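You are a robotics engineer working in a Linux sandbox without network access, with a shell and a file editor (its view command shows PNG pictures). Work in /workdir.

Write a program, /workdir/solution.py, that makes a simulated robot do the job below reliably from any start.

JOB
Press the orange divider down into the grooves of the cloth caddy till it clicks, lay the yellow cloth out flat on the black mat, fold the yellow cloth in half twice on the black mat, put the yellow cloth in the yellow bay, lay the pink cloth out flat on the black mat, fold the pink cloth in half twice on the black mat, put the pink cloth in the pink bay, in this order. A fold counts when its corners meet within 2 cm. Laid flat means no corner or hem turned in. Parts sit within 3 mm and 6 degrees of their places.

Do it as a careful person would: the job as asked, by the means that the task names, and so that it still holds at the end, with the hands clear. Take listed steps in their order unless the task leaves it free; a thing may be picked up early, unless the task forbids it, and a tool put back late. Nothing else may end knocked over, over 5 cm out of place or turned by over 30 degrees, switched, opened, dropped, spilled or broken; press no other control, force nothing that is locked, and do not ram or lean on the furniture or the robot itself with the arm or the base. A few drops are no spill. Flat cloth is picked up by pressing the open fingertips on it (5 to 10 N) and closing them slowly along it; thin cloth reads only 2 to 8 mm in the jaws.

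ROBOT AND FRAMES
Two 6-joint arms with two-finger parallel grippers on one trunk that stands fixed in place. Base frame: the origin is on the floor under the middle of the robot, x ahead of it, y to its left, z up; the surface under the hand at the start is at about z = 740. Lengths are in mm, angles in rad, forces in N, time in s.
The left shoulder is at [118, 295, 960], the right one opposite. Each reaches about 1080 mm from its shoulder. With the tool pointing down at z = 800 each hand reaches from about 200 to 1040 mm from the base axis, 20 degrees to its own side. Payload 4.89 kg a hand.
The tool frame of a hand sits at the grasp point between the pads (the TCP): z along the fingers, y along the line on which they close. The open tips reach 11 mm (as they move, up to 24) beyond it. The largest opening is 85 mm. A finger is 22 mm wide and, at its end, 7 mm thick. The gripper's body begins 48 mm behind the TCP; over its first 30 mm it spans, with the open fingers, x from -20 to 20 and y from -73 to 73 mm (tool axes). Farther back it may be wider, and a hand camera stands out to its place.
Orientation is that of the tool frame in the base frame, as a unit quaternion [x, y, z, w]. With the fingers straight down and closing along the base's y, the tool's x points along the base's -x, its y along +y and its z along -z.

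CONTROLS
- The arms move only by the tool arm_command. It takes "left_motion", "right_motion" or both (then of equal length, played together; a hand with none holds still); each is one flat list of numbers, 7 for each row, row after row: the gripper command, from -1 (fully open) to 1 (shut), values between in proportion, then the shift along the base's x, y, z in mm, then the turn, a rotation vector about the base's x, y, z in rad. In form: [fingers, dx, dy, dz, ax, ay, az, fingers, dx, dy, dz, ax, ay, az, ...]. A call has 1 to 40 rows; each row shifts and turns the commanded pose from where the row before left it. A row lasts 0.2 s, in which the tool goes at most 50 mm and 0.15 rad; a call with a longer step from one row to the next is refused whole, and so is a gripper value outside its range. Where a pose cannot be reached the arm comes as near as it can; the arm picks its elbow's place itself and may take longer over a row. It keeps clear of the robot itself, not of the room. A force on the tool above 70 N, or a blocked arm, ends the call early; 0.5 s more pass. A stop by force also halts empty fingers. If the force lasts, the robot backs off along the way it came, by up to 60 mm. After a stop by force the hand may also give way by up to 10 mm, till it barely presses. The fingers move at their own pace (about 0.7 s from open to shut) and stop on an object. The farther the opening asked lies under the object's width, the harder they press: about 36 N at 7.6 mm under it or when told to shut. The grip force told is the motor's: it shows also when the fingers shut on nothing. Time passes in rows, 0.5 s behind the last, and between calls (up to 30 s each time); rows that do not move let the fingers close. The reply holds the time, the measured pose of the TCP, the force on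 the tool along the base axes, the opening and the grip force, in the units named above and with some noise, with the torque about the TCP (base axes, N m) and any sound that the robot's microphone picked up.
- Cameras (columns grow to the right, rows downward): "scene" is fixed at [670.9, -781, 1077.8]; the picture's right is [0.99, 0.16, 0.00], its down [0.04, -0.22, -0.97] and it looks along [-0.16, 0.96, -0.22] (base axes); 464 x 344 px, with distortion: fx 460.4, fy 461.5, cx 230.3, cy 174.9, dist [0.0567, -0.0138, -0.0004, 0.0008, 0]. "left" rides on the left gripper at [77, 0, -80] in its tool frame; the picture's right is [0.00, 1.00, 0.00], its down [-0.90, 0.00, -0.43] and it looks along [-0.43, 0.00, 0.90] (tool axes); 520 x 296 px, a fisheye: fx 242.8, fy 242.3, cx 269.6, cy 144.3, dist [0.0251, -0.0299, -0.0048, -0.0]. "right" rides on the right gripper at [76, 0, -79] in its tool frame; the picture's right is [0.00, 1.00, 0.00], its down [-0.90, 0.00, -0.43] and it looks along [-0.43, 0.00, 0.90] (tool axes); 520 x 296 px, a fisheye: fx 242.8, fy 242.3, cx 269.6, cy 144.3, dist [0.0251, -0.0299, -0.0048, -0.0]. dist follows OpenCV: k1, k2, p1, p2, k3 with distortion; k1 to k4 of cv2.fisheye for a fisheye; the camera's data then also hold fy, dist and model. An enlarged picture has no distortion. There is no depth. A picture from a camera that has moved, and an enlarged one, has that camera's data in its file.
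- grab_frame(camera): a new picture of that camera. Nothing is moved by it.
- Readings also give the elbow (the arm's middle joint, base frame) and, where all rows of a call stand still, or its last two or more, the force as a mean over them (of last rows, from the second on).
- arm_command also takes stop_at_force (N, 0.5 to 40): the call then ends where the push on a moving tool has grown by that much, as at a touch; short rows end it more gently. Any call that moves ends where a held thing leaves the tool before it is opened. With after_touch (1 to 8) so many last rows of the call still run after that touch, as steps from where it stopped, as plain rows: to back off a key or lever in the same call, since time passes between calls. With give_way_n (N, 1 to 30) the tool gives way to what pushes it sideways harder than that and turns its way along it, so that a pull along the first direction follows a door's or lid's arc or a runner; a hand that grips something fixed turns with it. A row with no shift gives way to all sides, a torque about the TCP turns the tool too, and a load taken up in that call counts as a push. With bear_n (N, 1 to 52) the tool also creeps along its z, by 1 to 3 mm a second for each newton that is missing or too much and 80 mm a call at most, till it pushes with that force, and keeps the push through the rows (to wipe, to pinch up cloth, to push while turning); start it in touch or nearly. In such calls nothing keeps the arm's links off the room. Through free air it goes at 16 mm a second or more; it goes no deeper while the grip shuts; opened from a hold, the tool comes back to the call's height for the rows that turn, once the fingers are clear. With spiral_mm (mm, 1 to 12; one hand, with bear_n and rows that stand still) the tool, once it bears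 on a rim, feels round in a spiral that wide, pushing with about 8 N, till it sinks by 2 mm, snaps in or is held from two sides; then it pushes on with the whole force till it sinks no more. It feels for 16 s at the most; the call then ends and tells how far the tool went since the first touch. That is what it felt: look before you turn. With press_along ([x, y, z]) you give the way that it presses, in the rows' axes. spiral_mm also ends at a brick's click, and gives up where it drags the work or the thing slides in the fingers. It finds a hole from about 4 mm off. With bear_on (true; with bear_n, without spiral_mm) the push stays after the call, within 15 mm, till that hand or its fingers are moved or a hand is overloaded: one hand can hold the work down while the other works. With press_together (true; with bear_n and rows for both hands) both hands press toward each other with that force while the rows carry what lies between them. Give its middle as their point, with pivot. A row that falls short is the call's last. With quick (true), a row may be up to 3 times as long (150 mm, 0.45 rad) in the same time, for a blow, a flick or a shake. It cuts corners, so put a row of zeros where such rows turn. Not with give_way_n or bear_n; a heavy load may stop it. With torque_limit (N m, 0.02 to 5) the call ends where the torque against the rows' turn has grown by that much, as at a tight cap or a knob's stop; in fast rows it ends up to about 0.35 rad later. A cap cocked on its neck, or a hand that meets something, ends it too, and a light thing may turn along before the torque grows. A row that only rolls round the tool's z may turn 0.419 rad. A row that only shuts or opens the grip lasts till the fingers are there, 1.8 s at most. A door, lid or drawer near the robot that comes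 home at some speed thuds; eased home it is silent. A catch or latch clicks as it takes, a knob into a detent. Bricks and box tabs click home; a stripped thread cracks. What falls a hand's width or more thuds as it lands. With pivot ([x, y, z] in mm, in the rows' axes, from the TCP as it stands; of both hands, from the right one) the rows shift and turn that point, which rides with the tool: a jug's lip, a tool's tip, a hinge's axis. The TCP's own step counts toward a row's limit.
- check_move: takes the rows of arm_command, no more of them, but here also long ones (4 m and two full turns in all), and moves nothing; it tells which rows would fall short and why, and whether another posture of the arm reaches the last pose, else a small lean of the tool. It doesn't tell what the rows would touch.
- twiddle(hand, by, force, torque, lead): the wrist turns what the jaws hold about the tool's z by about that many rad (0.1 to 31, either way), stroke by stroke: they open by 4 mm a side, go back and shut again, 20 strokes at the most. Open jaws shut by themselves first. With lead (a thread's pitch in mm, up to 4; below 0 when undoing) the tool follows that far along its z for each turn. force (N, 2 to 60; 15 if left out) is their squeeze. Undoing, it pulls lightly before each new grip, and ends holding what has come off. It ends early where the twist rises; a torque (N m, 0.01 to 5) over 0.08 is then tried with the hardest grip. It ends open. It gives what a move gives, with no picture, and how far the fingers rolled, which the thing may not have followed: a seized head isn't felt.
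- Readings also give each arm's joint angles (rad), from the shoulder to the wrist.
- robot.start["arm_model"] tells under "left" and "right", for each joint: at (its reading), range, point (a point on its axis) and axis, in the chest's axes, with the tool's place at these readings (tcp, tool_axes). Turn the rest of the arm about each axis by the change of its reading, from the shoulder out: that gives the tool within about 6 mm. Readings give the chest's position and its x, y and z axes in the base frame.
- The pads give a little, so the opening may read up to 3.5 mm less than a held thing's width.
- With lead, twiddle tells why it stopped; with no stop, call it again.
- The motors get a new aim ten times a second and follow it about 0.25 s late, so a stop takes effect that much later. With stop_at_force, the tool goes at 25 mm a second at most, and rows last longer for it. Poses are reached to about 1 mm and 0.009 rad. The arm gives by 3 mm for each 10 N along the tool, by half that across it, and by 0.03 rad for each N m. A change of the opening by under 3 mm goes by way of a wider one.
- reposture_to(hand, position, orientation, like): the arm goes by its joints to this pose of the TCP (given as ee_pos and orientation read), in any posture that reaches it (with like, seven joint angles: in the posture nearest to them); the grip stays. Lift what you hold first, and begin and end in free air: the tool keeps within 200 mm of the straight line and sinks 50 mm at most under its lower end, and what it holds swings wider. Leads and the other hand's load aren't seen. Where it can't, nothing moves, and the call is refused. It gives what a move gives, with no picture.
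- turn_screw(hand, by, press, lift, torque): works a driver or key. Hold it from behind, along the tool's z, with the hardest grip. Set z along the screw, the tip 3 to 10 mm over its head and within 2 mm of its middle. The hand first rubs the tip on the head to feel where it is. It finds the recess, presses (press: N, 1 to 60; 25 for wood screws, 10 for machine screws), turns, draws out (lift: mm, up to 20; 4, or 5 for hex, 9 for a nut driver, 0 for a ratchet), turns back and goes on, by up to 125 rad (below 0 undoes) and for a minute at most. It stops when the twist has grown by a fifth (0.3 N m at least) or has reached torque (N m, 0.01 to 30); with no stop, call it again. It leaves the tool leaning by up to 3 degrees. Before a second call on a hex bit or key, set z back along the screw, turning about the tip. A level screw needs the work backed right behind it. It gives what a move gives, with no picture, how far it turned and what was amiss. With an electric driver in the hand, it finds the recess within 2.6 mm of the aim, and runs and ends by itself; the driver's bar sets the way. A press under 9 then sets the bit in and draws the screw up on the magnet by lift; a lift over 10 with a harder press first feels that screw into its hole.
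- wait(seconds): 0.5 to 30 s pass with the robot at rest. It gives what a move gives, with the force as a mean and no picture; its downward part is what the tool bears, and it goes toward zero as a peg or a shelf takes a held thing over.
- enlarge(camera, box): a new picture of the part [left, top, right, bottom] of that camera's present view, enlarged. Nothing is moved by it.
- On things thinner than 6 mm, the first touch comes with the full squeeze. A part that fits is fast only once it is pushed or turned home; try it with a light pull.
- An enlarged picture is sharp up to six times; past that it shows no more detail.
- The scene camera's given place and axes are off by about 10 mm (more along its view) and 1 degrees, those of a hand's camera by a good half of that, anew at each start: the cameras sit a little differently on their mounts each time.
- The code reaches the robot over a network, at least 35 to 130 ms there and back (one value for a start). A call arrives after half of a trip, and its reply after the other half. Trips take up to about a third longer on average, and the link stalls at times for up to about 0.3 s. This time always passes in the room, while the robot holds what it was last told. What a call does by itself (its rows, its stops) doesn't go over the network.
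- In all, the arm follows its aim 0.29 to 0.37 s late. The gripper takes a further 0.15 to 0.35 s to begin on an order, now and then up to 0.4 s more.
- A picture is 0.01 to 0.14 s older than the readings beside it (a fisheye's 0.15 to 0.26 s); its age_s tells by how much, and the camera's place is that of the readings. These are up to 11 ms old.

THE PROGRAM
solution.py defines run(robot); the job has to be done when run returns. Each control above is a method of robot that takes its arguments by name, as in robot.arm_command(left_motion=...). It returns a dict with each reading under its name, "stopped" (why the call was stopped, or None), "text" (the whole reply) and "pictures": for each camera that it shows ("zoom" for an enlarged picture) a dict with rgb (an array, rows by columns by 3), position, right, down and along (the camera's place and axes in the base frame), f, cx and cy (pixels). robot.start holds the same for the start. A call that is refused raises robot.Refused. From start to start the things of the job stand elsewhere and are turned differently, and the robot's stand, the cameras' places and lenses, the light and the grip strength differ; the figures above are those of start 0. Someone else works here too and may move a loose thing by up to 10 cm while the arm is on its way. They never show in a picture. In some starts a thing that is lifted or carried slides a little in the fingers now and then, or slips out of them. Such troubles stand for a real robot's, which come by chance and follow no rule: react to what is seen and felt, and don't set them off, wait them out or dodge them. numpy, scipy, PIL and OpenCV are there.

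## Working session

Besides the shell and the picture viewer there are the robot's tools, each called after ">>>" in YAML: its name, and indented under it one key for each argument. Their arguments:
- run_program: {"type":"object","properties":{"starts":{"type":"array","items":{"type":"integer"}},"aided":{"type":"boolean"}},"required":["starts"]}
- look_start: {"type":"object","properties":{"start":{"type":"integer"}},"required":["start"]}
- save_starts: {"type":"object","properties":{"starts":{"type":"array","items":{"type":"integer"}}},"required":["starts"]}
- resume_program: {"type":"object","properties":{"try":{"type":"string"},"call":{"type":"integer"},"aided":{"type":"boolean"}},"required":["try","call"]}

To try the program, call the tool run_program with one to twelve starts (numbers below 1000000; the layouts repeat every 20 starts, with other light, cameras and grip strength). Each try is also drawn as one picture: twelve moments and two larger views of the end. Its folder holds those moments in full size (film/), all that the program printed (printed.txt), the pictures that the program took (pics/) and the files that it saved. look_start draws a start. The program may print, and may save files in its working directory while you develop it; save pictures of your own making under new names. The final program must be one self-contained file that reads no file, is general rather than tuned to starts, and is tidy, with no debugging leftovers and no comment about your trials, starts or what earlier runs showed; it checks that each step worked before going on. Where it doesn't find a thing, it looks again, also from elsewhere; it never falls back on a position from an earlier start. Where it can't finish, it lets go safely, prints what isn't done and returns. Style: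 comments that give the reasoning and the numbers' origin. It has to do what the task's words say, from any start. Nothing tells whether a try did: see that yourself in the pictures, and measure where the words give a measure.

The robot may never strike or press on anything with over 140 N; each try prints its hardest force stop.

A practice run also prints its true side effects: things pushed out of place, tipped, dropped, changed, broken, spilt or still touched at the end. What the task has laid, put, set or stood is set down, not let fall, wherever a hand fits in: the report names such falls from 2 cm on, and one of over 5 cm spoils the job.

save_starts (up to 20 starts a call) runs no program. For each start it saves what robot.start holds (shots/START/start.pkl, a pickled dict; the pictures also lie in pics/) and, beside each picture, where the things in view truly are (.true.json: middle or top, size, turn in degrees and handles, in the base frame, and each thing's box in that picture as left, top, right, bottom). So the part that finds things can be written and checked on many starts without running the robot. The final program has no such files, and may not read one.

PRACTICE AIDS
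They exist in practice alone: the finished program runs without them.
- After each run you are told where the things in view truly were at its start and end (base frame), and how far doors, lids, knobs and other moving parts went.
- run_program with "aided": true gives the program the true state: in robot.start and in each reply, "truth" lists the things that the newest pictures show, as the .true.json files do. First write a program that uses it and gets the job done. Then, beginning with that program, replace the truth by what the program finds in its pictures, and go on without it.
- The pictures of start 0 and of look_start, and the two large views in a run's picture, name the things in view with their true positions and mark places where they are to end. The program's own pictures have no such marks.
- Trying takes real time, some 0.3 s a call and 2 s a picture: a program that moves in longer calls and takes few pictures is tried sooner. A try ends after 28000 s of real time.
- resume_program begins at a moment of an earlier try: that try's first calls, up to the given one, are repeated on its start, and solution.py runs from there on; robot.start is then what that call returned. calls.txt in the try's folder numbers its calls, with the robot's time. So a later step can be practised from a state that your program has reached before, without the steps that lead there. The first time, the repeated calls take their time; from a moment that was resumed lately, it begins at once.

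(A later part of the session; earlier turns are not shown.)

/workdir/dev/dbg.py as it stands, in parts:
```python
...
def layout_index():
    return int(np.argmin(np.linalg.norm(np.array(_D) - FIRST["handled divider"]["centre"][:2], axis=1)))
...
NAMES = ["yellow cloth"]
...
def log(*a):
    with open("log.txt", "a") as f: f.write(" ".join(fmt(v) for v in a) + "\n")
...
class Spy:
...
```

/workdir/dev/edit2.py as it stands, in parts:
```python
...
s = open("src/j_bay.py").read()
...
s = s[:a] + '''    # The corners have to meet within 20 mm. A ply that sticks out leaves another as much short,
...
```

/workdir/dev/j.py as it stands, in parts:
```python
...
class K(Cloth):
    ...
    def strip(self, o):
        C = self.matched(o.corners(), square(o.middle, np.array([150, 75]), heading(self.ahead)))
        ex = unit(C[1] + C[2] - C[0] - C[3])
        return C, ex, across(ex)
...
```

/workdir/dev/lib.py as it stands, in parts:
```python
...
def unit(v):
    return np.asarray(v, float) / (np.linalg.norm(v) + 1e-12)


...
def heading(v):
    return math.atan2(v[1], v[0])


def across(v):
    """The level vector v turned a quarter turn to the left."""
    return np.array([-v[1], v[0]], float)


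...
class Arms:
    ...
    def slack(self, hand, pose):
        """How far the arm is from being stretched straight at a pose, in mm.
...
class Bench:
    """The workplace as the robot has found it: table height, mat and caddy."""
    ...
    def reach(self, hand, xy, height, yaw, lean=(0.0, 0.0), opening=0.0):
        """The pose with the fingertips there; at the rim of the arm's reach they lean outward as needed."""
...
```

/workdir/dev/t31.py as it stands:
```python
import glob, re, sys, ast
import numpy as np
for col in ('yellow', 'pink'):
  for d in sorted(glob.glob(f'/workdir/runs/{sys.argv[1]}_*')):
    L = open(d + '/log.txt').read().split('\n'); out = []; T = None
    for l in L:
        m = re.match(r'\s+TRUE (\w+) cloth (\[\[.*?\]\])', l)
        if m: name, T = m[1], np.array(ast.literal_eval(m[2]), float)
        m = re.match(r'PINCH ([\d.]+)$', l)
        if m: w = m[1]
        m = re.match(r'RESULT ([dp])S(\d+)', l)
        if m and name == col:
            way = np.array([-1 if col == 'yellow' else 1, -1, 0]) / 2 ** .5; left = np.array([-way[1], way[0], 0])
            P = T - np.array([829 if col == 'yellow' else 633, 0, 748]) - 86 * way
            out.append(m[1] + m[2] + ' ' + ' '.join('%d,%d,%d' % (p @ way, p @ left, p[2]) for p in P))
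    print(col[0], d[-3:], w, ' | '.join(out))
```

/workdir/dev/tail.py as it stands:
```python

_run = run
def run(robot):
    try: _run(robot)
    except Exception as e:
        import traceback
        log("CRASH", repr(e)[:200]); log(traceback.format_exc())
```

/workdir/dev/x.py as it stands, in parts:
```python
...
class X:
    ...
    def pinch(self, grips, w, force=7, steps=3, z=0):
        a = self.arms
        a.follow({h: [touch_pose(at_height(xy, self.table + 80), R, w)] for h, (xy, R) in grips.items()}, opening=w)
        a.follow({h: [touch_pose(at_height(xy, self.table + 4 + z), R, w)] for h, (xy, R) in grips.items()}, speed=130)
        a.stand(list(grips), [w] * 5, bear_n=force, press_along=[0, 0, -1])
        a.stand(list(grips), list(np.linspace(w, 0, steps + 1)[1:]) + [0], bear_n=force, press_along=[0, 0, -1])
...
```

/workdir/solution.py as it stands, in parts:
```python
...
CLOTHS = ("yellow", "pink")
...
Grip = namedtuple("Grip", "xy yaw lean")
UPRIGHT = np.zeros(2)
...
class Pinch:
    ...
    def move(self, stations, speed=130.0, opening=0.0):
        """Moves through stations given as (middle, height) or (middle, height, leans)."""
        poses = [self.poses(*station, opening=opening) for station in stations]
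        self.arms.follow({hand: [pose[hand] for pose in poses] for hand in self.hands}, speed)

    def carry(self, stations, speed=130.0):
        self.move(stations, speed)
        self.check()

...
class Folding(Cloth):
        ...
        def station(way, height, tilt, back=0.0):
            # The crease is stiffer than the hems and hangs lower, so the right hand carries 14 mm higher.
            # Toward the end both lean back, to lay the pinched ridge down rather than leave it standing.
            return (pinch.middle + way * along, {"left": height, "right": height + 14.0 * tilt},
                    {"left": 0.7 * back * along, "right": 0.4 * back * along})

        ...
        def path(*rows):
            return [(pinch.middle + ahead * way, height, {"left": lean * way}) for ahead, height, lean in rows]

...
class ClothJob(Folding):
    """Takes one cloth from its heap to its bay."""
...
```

```bash
cd /workdir/dev; ls *.py | tr '\n' ' '; echo; grep -l "class X" *.py; cat x*.py | head -110; for n in 20 21 22 23 24 25 26 27 28 29 31 32; do echo "--- e$n"; grep -m3 -n "dict(" e$n.py | cut -c1-330; done
```

```text
base.py dbg.py e1.py e10.py e11.py e12.py e13.py e14.py e15.py e16.py e17.py e18.py e19.py e2.py e20.py e21.py e22.py e23.py e24.py e25.py e26.py e27.py e28.py e29.py e3.py e30.py e31.py e32.py e33.py e34.py e35.py e4.py e5.py e6.py e7.py e8.py e9.py ed.py edit1.py edit2.py f.py full.py g.py h.py hang.py hdr.py i.py j.py k.py l.py lib.py m2.py mont.py n.py pick.py rs.py sub.py t1.py t10.py t11.py t12.py t13.py t14.py t15.py t16.py t17.py t18.py t2.py t20.py t21.py t22.py t3.py t30.py t31.py t4.py t40.py t5.py t6.py t7.py t8.py t9.py tail.py upick.py x.py y.py z.py 
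n.py
x.py

def touch_pose(point, R, opening=0.0):
    """low edge of the tips at the point"""
    p = tip_pose(point, R, opening)
    k = np.clip(R[2, 0] / 0.3, -1, 1)
    return Pose(p.p + at_height(7.0 * k * R[:2, 0], 0), R)

class X:
    """experiment helper"""
    def __init__(self, robot):
        self.k = start_index(robot) if "left_ee_pos" in robot.start else -1
        self.robot = robot = Spy(robot)
        self.arms = arms = Arms(robot); self.eyes = eyes = Eyes(robot, arms); self.table = 740.0
        self.mat = Rectangle(np.array([730., 330]), np.array([200., 200]), 0)
        self.park = Pose(np.array([480, -60, 1000.]), tool_axes(0.8))
    def top(self, c=(698, 298), half=200, d=480, yaw=0.0):
        p, R = self.arms.aim["right"]
        self.arms.follow({"right": [Pose(np.array([p[0], min(p[1], 200), p[2]]), R), self.park]}, opening=85)
        self.arms.go({"left": self.eyes.pose_to_see("left", at_height(c, 740), yaw, d)}, opening=85)
        self.eyes.close_up("left", at_height(square(c, half), 740))
        return self.corners()
    def corners(self):
        return np.array(TRUTH[NAMES[0]]["own_corners"], float)[:, :2]
    def yaw_for(self, hand, c, closing):
        b = self.arms.bearing(hand, c)
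        return b + wrap(heading(closing) - math.pi / 2 - b, math.pi)
    def slide(self, p, u, q, ut, force=6):
        a = self.arms
        dy = wrap(heading(ut) - heading(u))
        yaw = self.yaw_for("left", p, toward(heading(u) + dy / 2)) - dy / 2
        R0, R1 = tool_axes(yaw), tool_axes(yaw + dy)
        a.go({"left": tip_pose(at_height(p, 810), R0)}, opening=0)
        a.go({"left": tip_pose(at_height(p, 744), R0)}, speed=150)
        a.stand(["left"], [0] * 4, bear_n=force)
        z = a.aim["left"].p[2]
        a.play(a.rows_through({"left": [Pose(at_height(q, z), R1)]}, 110), bear_n=force)
        a.go({"left": raised(a.aim["left"], 90)})
    def flatten(self, mid=(698, 298)):
        mid = np.array(mid, float)
        T = mid + 150 * np.array([[-1, 1], [-1, -1], [1, -1], [1, 1]])
        self.arms.go({"right": self.park})
        C = np.array([[554, 775], [554, 568], [705, 582], [712, 776.]])
        for n, i in enumerate((2, 1, 3, 0, 2, 1, 3)):
            if np.linalg.norm(C[i] - T[i]) < 6: continue
            u = unit([-0.76, 0.65]) if n == 0 else unit(C.mean(0) - C[i])
            ut = unit(mid - T[i])
            self.slide(C[i] + 16 * u, u, T[i] + 16 * ut, ut)
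            self.robot.grab_frame(camera="left")
            C = self.corners()
        return C
    def pinch(self, grips, w, force=7, steps=3, z=0):
        a = self.arms
        a.follow({h: [touch_pose(at_height(xy, self.table + 80), R, w)] for h, (xy, R) in grips.items()}, opening=w)
        a.follow({h: [touch_pose(at_height(xy, self.table + 4 + z), R, w)] for h, (xy, R) in grips.items()}, speed=130)
        a.stand(list(grips), [w] * 5, bear_n=force, press_along=[0, 0, -1])
        a.stand(list(grips), list(np.linspace(w, 0, steps + 1)[1:]) + [0], bear_n=force, press_along=[0, 0, -1])
    def arc(self, p, R0, q, R1, height, release, n=16):
        spin = Rotation.from_matrix(R1 @ R0.T).as_rotvec()
        out = []
        for t in np.linspace(0, 1, n + 1)[1:]:
            s = (1 - math.cos(math.pi * t)) / 2
            s = 0.5 * s + 0.5 * t
            out.append(tip_pose(at_height(p + s * (q - p), self.table + height * math.sin(math.pi * t) + release * t), turn(spin * t) @ R0))
        return out
    def side(self, P, half=230):
        side(self.robot, P, half)
    def loose(self, paths, speed=130):
        try: self.arms.follow(paths, speed=speed)
        except Trouble as e:
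            log("TROUBLE", e)
            try: self.arms.go({h: p[-1] for h, p in paths.items()}, speed=speed)
            except Trouble as e: log("TROUBLE", e)
    def pinch2(self, grips, depth, w, force=7, steps=3, z=0, slack=1.0):
        """grips: {hand: (edge point, inward, yaw)}; depth = the inner finger's way in from the edge point"""
        a = self.arms
        P = lambda d, zz: {h: [tip_pose(at_height(c + d * u, self.table + zz), tool_axes(yaw), w)] for h, (c, u, yaw) in grips.items()}
        if len(grips) == 2: a.follow({"left": P(depth - w / 2, 110)["left"]})
        a.follow(P(depth - w / 2, 80), opening=w)
        a.follow(P(depth - w / 2, 3 + z), speed=130)
        a.stand(list(grips), [w] * 5, bear_n=force)
        Z = np.zeros(3)
        rows = {h: [(w, at_height(u * slack * w / 4, 0), Z)] * 2 + [(w, Z, Z)] + [(o, Z, Z) for o in np.linspace(w, 0, steps + 1)[1:]] for h, (c, u, yaw) in grips.items()}
        a.play(rows, bear_n=force)
        log('PINCH', *[f'{a.width(h):.1f}/{a.reading[h + "_gripper_force"]:.0f}' for h in sorted(grips)])
    def fold(self, G, E, depth, w, release, over=0, height=100, z=0, wipe=True, steps=3, force=7, slack=1.0):
        """E: {hand: (target point, inward, yaw, lean)}"""
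        a = self.arms
        self.pinch2(G, depth, w, z=z, steps=steps, force=force, slack=slack)
        paths = {}
        for h, (c, u, yaw) in G.items():
            c1, u1, yaw1, lean = E[h]
            paths[h] = self.arc(a.aim[h].p[:2], tool_axes(yaw), c1 + depth * u1 + over * unit(c1 - c), tool_axes(yaw1, lean), height, release)
        self.loose({h: p[:8] for h, p in paths.items()})
        self.eyes.wide("left")
        self.loose({h: p[8:] for h, p in paths.items()})
        self.eyes.wide("left")
        a.stand(list(G), [16])
        if wipe: self.loose({h: [Pose(a.aim[h].p - at_height(E[h][1] * (depth + 18), 0), a.aim[h].R)] for h in G}, speed=80)
        a.go({h: raised(a.aim[h], 75) for h in G}, speed=150)
    def ridge(self, P, yaws, w, steps=1, force=7, z=0):
        a = self.arms
        pose = lambda h, zz: [tip_pose(at_height(P[h], self.table + zz), tool_axes(yaws[h]), w)]
        a.follow({"left": pose("left", 110)}, opening=w)
        a.follow({h: pose(h, 80) for h in P}, opening=w)
        a.follow({h: pose(h, 3 + z) for h in P}, speed=130)
        a.stand(list(P), [w] * 6, bear_n=force)
        t0 = _NOW[0]
        if steps > 0: a.stand(list(P), list(np.linspace(w, 0, steps + 1)[1:]), bear_n=force)
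        else:
            os_ = np.linspace(w, 0, -steps + 1)
--- e20
--- e21
--- e22
--- e23
--- e24
--- e25
3:KN = [dict(drift=25), dict(drift=-25), dict(ahead=24), dict(ahead=-24), dict(high=12), dict(high=-12), dict(inset=21), dict(slack=8), dict(lean=.35), dict(lean=-.25), dict(yaw=.15), dict(yaw=-.15)]
4:CA = [dict(w=24), dict(pitch=.6, x0=-75), dict(pitch=-.3, x0=-50), dict(x0=-75, path=((.45, .8), (.8, .5), (.97, .22)))]
--- e26
1:CA = [dict(), dict(PITCH=.9, BEGIN=-85), dict(LAST=.5), dict(PITCH=.3, BEGIN=-68)]
--- e27
--- e28
--- e29
--- e31
--- e32
```

```bash
cd /workdir/dev; sed -n '/def f2/,/def sq/p' n.py | cut -c1-200; for r in $(ls /workdir/runs | cut -d_ -f1 | uniq | tail -14); do f=$(ls -d /workdir/runs/${r}_* | head -1); echo $r $(grep -h -m1 "^VARIANT" $f/log.txt 2>/dev/null); done
```

```text
    def f2(self, strip, drift=0, ahead=0, inset=13, slack=0, top=165, early=False):
        for inside in self.INS:
            corners, along = self.frame(strip, (150, 75)); aside = across(along)
            crease = strip.farthest((corners[0] + corners[1]) / 2, -aside, 25)
            hem, hem_way = self.hems(strip.farthest((corners[2] + corners[3]) / 2, aside, 25), along)
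            outward = across(hem_way)
            G = {"left": Grip(hem - (9.2 + inside) * outward, heading(-outward), -0.5 * outward), "right": Grip(crease + inset * aside, heading(aside), 0.1 * aside)}
            pinch = Pinch(self.bench, dict(G))
            try:
                self.take(pinch, 40.0, 7, hem + 12 * outward, 30)
                if self.arms.width("left") > 3.05 or inside == self.INS[-1]: break
            except Trouble as t: log("TROUBLE", t)
            self.arms.stand(HANDS, [45.], bear_n=5, press_along=DOWN); pinch.withdraw(45.); strip = self.see(strip.middle, 180); log("RESULT re", offsets(2))
        def station(way, height, tilt, back=0.0, y=0):
            return pinch.middle + way * along + y * aside, {"left": height, "right": height + tilt * self.TILT}, {"left": 0.7 * back * along, "right": 0.4 * back * along}
        pinch.carry([station(0, 55, 0.3)])
        pinch.grips["left"] = G["left"]._replace(xy=G["left"].xy + ahead * along - (slack + ahead * ahead / 250) * aside)
        pinch.carry([station(0, 80, 0.5), station(32, top, 1), station(135, top, 1, 0, max(0, -drift))])
        pinch.carry([station(68, 110, 1, 0.3, abs(drift) / 2), station(20, 14, .5, 1, max(0, drift)) if early else station(-32, 26, 0.5, 1, max(0, drift)), station(-140, 10, 0, 1, max(0, drift))], 100
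        pinch.withdraw(26.0)
        packet = self.see(pinch.middle - 80 * along + max(0, drift) * aside, 130, 4)
        log("RESULT f2", offsets(), self.sizes(packet, (75, 75))[0])
        return packet
    def sq(self, packet, mode):
033 VARIANT | K1 F0 P1 y
034 VARIANT | T00 N00 C0 y
035 VARIANT | C0 T12 F0 y
036 VARIANT | C0 W0 y
037
038 VARIANT | T0 y
039 VARIANT | A0 B0 Q0 y
040
041 VARIANT | V0 E0 y
042 VARIANT | y
043 VARIANT | K0 H1 y
044 VARIANT | V0 y
045 VARIANT | V0 y
046
```

```bash
cd /workdir/dev; cat > t41.py <<'EOF'
from lib import *
class A(Arms):
    def __init__(s): s.model = _AMM; s.chest = np.array([0, 0, 960.])
import lib; _AMM = lib._AM
b = Bench.__new__(Bench); b.arms = A(); b.table = 740.
for bay, way in (([829, 0], unit([-1, -1])), ([633, 0], unit([1, -1])), ([829, 0], unit([1, -1]))):
    for ahead, h, lean in [(-195, 215, 0), (-150, 125, 0), (-90, 90, 0.15), (-30, 70, 0.4), (30, 55, 0.6), (65, 35, 0.6), (86, 8, 0.6), (86, 8, 0.75), (86, 8, 0.9), (86, 6.5, 0.45), (50, 30, 0.45)]:
        P = b.reach("left", bay + ahead * way, h, heading(-way) + .1, lean * way)
        z = P.R[:, 2]
        print(ahead, h, lean, '-> fwd %.2f left %.2f slack %.0f' % (math.atan2(z[:2] @ way, -z[2]), math.asin(z[:2] @ across(way)), b.arms.slack("left", P)))
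    print()
EOF
python3 t41.py; python3 t31.py 043 | head -30
```

```text
-195 215 0 -> fwd -0.15 left 0.28 slack 14
-150 125 0 -> fwd -0.07 left 0.14 slack 12
-90 90 0.15 -> fwd 0.11 left 0.11 slack 15
-30 70 0.4 -> fwd 0.36 left 0.11 slack 15
30 55 0.6 -> fwd 0.57 left 0.11 slack 20
65 35 0.6 -> fwd 0.59 left 0.04 slack 14
86 8 0.6 -> fwd 0.60 left -0.00 slack 13
86 8 0.75 -> fwd 0.74 left 0.07 slack 20
86 8 0.9 -> fwd 0.88 left 0.10 slack 13
86 6.5 0.45 -> fwd 0.45 left 0.00 slack 27
50 30 0.45 -> fwd 0.45 left 0.00 slack 12

-195 215 0 -> fwd 0.00 left 0.00 slack 320
-150 125 0 -> fwd 0.00 left 0.00 slack 320
-90 90 0.15 -> fwd 0.15 left 0.00 slack 315
-30 70 0.4 -> fwd 0.40 left -0.00 slack 324
30 55 0.6 -> fwd 0.60 left -0.00 slack 307
65 35 0.6 -> fwd 0.60 left -0.00 slack 273
86 8 0.6 -> fwd 0.60 left -0.00 slack 251
86 8 0.75 -> fwd 0.75 left -0.00 slack 269
86 8 0.9 -> fwd 0.90 left 0.00 slack 279
86 6.5 0.45 -> fwd 0.45 left 0.00 slack 225
50 30 0.45 -> fwd 0.45 left 0.00 slack 260

-195 215 0 -> fwd 0.00 left 0.00 slack 169
-150 125 0 -> fwd 0.00 left 0.00 slack 159
-90 90 0.15 -> fwd 0.15 left 0.00 slack 151
-30 70 0.4 -> fwd 0.40 left -0.00 slack 157
30 55 0.6 -> fwd 0.60 left -0.00 slack 140
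65 35 0.6 -> fwd 0.60 left -0.00 slack 106
86 8 0.6 -> fwd 0.60 left -0.00 slack 85
86 8 0.75 -> fwd 0.75 left -0.00 slack 104
86 8 0.9 -> fwd 0.90 left 0.00 slack 115
86 6.5 0.45 -> fwd 0.45 left 0.00 slack 60
50 30 0.45 -> fwd 0.45 left 0.00 slack 94

y 380 6.6 d22 6,0,11 1,1,17 -3,0,18 -6,0,30 | p14 11,4,-3 8,-7,-2 6,-9,-1 9,-2,5
y 381 4.4 d14 5,3,14 0,2,19 -1,1,21 -1,2,27 | p10 15,-2,-3 11,-2,-1 10,-7,0 11,2,4
y 382 6.5 d22 13,0,18 5,0,22 -3,0,32 -6,2,27 | p17 22,-12,-3 17,-12,2 12,-12,8 12,0,6
y 383 5.9 d11 4,1,19 0,1,13 -2,0,19 -1,0,24 | p11 14,2,-3 12,-5,-1 10,-7,1 10,-1,5
y 384 4.8 d23 10,2,13 3,0,14 -2,0,14 -4,0,30 | p12 16,3,-3 11,0,1 7,-2,2 10,2,6
y 385 5.1 d15 8,2,20 -1,1,24 -5,1,26 -3,1,28 | p15 17,-1,-1 12,4,3 9,0,6 8,3,11
y 386 6.7 d19 9,2,15 0,2,21 -2,1,21 -3,1,29 | p14 18,-4,-3 11,-5,2 7,-7,5 9,-4,7
y 387 6.5 d20 7,0,7 -5,0,14 -6,0,17 -4,0,24 | p16 10,0,-3 9,-12,-2 4,-14,0 5,-9,3
y 388 5.5 d21 9,0,9 4,0,21 -2,1,27 -1,0,27 | p15 17,-5,-3 12,-13,1 8,-13,7 8,-9,9
y 389 6.6 d27 6,3,23 6,0,26 -1,0,26 -16,1,38 | p20 20,-8,1 17,-14,-3 15,-15,9 13,2,8
y 390 6.5 d24 0,1,28 7,-1,21 1,-1,28 -9,1,38 | p14 20,-1,2 18,-8,-1 13,-12,3 9,-4,9
y 391 6.3 d28 5,3,17 5,1,18 2,2,31 -15,2,36 | p12 17,-6,0 17,-14,-2 18,-15,4 10,-7,6
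p 380 6.6 d12 -1,2,18 0,2,20 -1,1,21 -5,1,30 | p8 13,4,3 15,2,3 10,0,4 8,5,7
p 381 4.4 d9 -1,-1,27 0,-2,27 0,-2,30 -5,-2,34 | p14 19,3,3 20,-5,-2 15,-9,2 8,-2,7
p 382 6.5 d15 7,1,15 3,0,20 1,0,23 3,1,30 | p10 15,-8,-3 10,-7,-1 8,-7,1 11,0,2
p 383 5.9 d5 0,2,19 1,1,19 0,0,20 0,0,24 | p8 15,-1,3 12,-3,3 9,-6,3 10,1,6
p 384 4.8 d8 0,2,20 0,0,17 -3,0,21 -1,0,25 | p6 13,-2,0 14,-4,0 9,-4,2 10,0,3
p 385 5.1 d11 3,1,18 4,0,20 -1,-1,22 0,0,29 | p12 15,4,2 16,3,4 9,-6,1 7,2,8
p 386 6.7 d17 11,0,13 5,0,22 2,-2,21 0,-2,27 | p11 22,-8,-3 17,-8,1 12,-9,2 15,-3,4
p 387 6.5 d11 6,0,16 1,-1,15 -1,-2,20 0,-1,25 | p9 15,-11,-3 9,-12,0 7,-11,2 11,-5,3
p 388 5.5 d10 1,2,16 3,1,18 -1,1,21 -1,0,26 | p6 15,1,2 13,0,3 10,0,5 10,3,6
p 389 6.6 d9 2,0,19 3,0,18 -1,0,24 -1,0,26 | p7 13,0,-1 12,-2,-1 10,-3,1 9,2,4
p 390 6.5 d17 9,2,12 3,1,20 -1,0,18 -1,0,26 | p13 17,-4,-3 12,-6,1 6,-12,1 9,-3,6
p 391 6.3 d12 7,-2,16 1,-2,19 0,-3,22 0,-2,27 | p11 19,-6,-3 14,-7,-1 12,-8,4 12,-2,6
```

```bash
cd /workdir/dev; cp ../solution.py good_046.py; cat > mkx.py <<'EOF'
import glob, py_compile
def build(subs, factors, extra=""):
    s = "".join(open(p).read() for p in sorted(glob.glob("/workdir/dev/src/*.py")))
    for old, new in subs:
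        assert s.count(old) == 1, (s.count(old), old)
        s = s.replace(old, new)
    s += open("/workdir/dev/dbg.py").read() + extra + f'''
V = {{}}
FACTORS = {factors!r}
_PB = [1, 1, 0, 1, 1, 1, 0, 0, 0, 1, 0]
_main, _cj = run, ClothJob.run
def _cjrun(self):
    k, n = layout_index(), CLOTHS.index(self.colour)
    for i, (name, levels) in enumerate(FACTORS.items()):
        V[name] = levels[(0 if k == 11 else _PB[(i - k) % 11]) ^ n]
    NAMES[:] = [self.colour + " cloth"]; log("VARIANT |", *[f"{{a}}{{b}}" for a, b in V.items()], self.colour[0]); _cj(self)
ClothJob.run = _cjrun
def mark(bench, name):
    bench.eyes.robot.grab_frame(camera="left"); log("MARK", name)
def run(robot):
    NAMES[:] = []
    _main(Spy(robot))
''' + open("/workdir/dev/tail.py").read()
    open("/workdir/solution.py", "w").write(s); py_compile.compile("/workdir/solution.py", doraise=True)
EOF
cat > x1.py <<'EOF'
from mkx import build
build([
 ('Grip(crease + 13 * aside, heading(aside)', 'Grip(crease + 13 * aside - V["D"] * along, heading(aside)'),
 ('Grip(near + 13 * along, yaw, UPRIGHT)', 'Grip(near + 13 * along - V["N"] * aside, yaw, UPRIGHT)'),
 ('Grip(near + 10 * along, yaw,', 'Grip(near + 10 * along - V["N"] * aside, yaw,'),
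 ('pinch.carry([station(68, 110, 1, 0.3), station(-32, 26, 0.5, 1), station(-140, 10, 0, 1)], 100)',
  'pinch.carry(([station(100, 140, 1), station(50, 117, 1, 0.3), station(-32, 40, 0.5, 1)] if V["L"] else [station(68, 110, 1, 0.3), station(-32, 26, 0.5, 1)]) + [station(-140, 10, 0, 1)], 100)'),
 ('''        pinch.move(path((end, low + 60, 0.45)))
        pinch.move(path((end, low - 1.5, 0.45)), 40)
''', '''        mark(self.bench, "released")
        if V["P"]:
            pinch.move(path((end - 35, low + 60, 0.45), (end - 35, low + 25, 0.45)))
            end += 5
        else:
            pinch.move(path((end, low + 60, 0.45)))
        pinch.move(path((end, low - 1.5, 0.45)), 40)
'''),
], dict(D=(2, 4), N=(0, 1.5), L=(0, 1), P=(0, 1)))
EOF
python3 x1.py; cat > ana.py <<'EOF'
import glob, re, sys, ast
import numpy as np
np.set_printoptions(precision=1, suppress=True, linewidth=220)
def S(P): return np.linalg.norm(P - P[:, None], axis=2).max()
def load(runs):
    rows = []
    for run in runs:
      for d in sorted(glob.glob(f'/workdir/runs/{run}_*')):
        r = None
        for l in open(d + '/log.txt'):
            w = l.split()
            if l.startswith('VARIANT'):
                r = dict(start=d.split('start')[1], col=w[-1], V={x[0]: x[1:] for x in w[2:-1]}, notes=[], pinch=[], fan=[]); r['V']['c'] = w[-1]; rows.append(r)
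            if r is None: continue
            m = re.match(r'\s+TRUE (\w+) cloth (\[\[.*?\]\])', l)
            if m: T = np.array(ast.literal_eval(m[2]), float)
            if l.startswith(('RESULT', 'MARK')):
                if w[1] == 'fan': r['fan'].append(int(w[2]))
                else: r[w[1]] = T
            if l.startswith('PINCH'): r['pinch'].append('/'.join(w[1:]))
            if l.startswith(('TROUBLE', 'CRASH')): r['notes'].append(l.strip()[:70])
    return rows
def local(r, key):
    T = r[key]
    if key == 'f1': return np.array([T[0] - T[1], T[3] - T[2]]).ravel()
    if T[0, 1] > 120: return (T - [*T.mean(0)[:2], 740]).ravel()
    s = -1 if r['col'] == 'y' else 1
    return ((T - [*T.mean(0)[:2], 744]) @ (np.array([[s, -1, 0], [1, s, 0], [0, 0, 2**.5]]) / 2 ** .5).T).ravel()
def effect(rows, key, f):
    for lv in sorted({r['V'][f] for r in rows if f in r['V']}):
        rs = [r for r in rows if r['V'].get(f) == lv and key in r]
        A = np.array([local(r, key) for r in rs])
        print(key, f + lv, len(rs), np.median(A, 0), '' if key == 'f1' else 'S %.1f %s' % (np.mean([S(r[key]) for r in rs]), sorted(round(S(r[key])) for r in rs)[-5:]))
if __name__ == '__main__':
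    rows = load(sys.argv[1].split(','))
    for spec in sys.argv[2:]:
        if spec == 'all':
            for r in rows: print(r['start'], ''.join(a + b for a, b in r['V'].items()), *r['pinch'][1:], 'fan', *r['fan'], *[f'{k}={S(r[k]):.0f}' for k in ('f2', 'sq', 'released', 'bay') if k in r], *r['notes'][:2])
        else:
            key, fs = spec.split(':')
            for f in fs: effect(rows, key, f)
EOF
```

```text
(no output)
```

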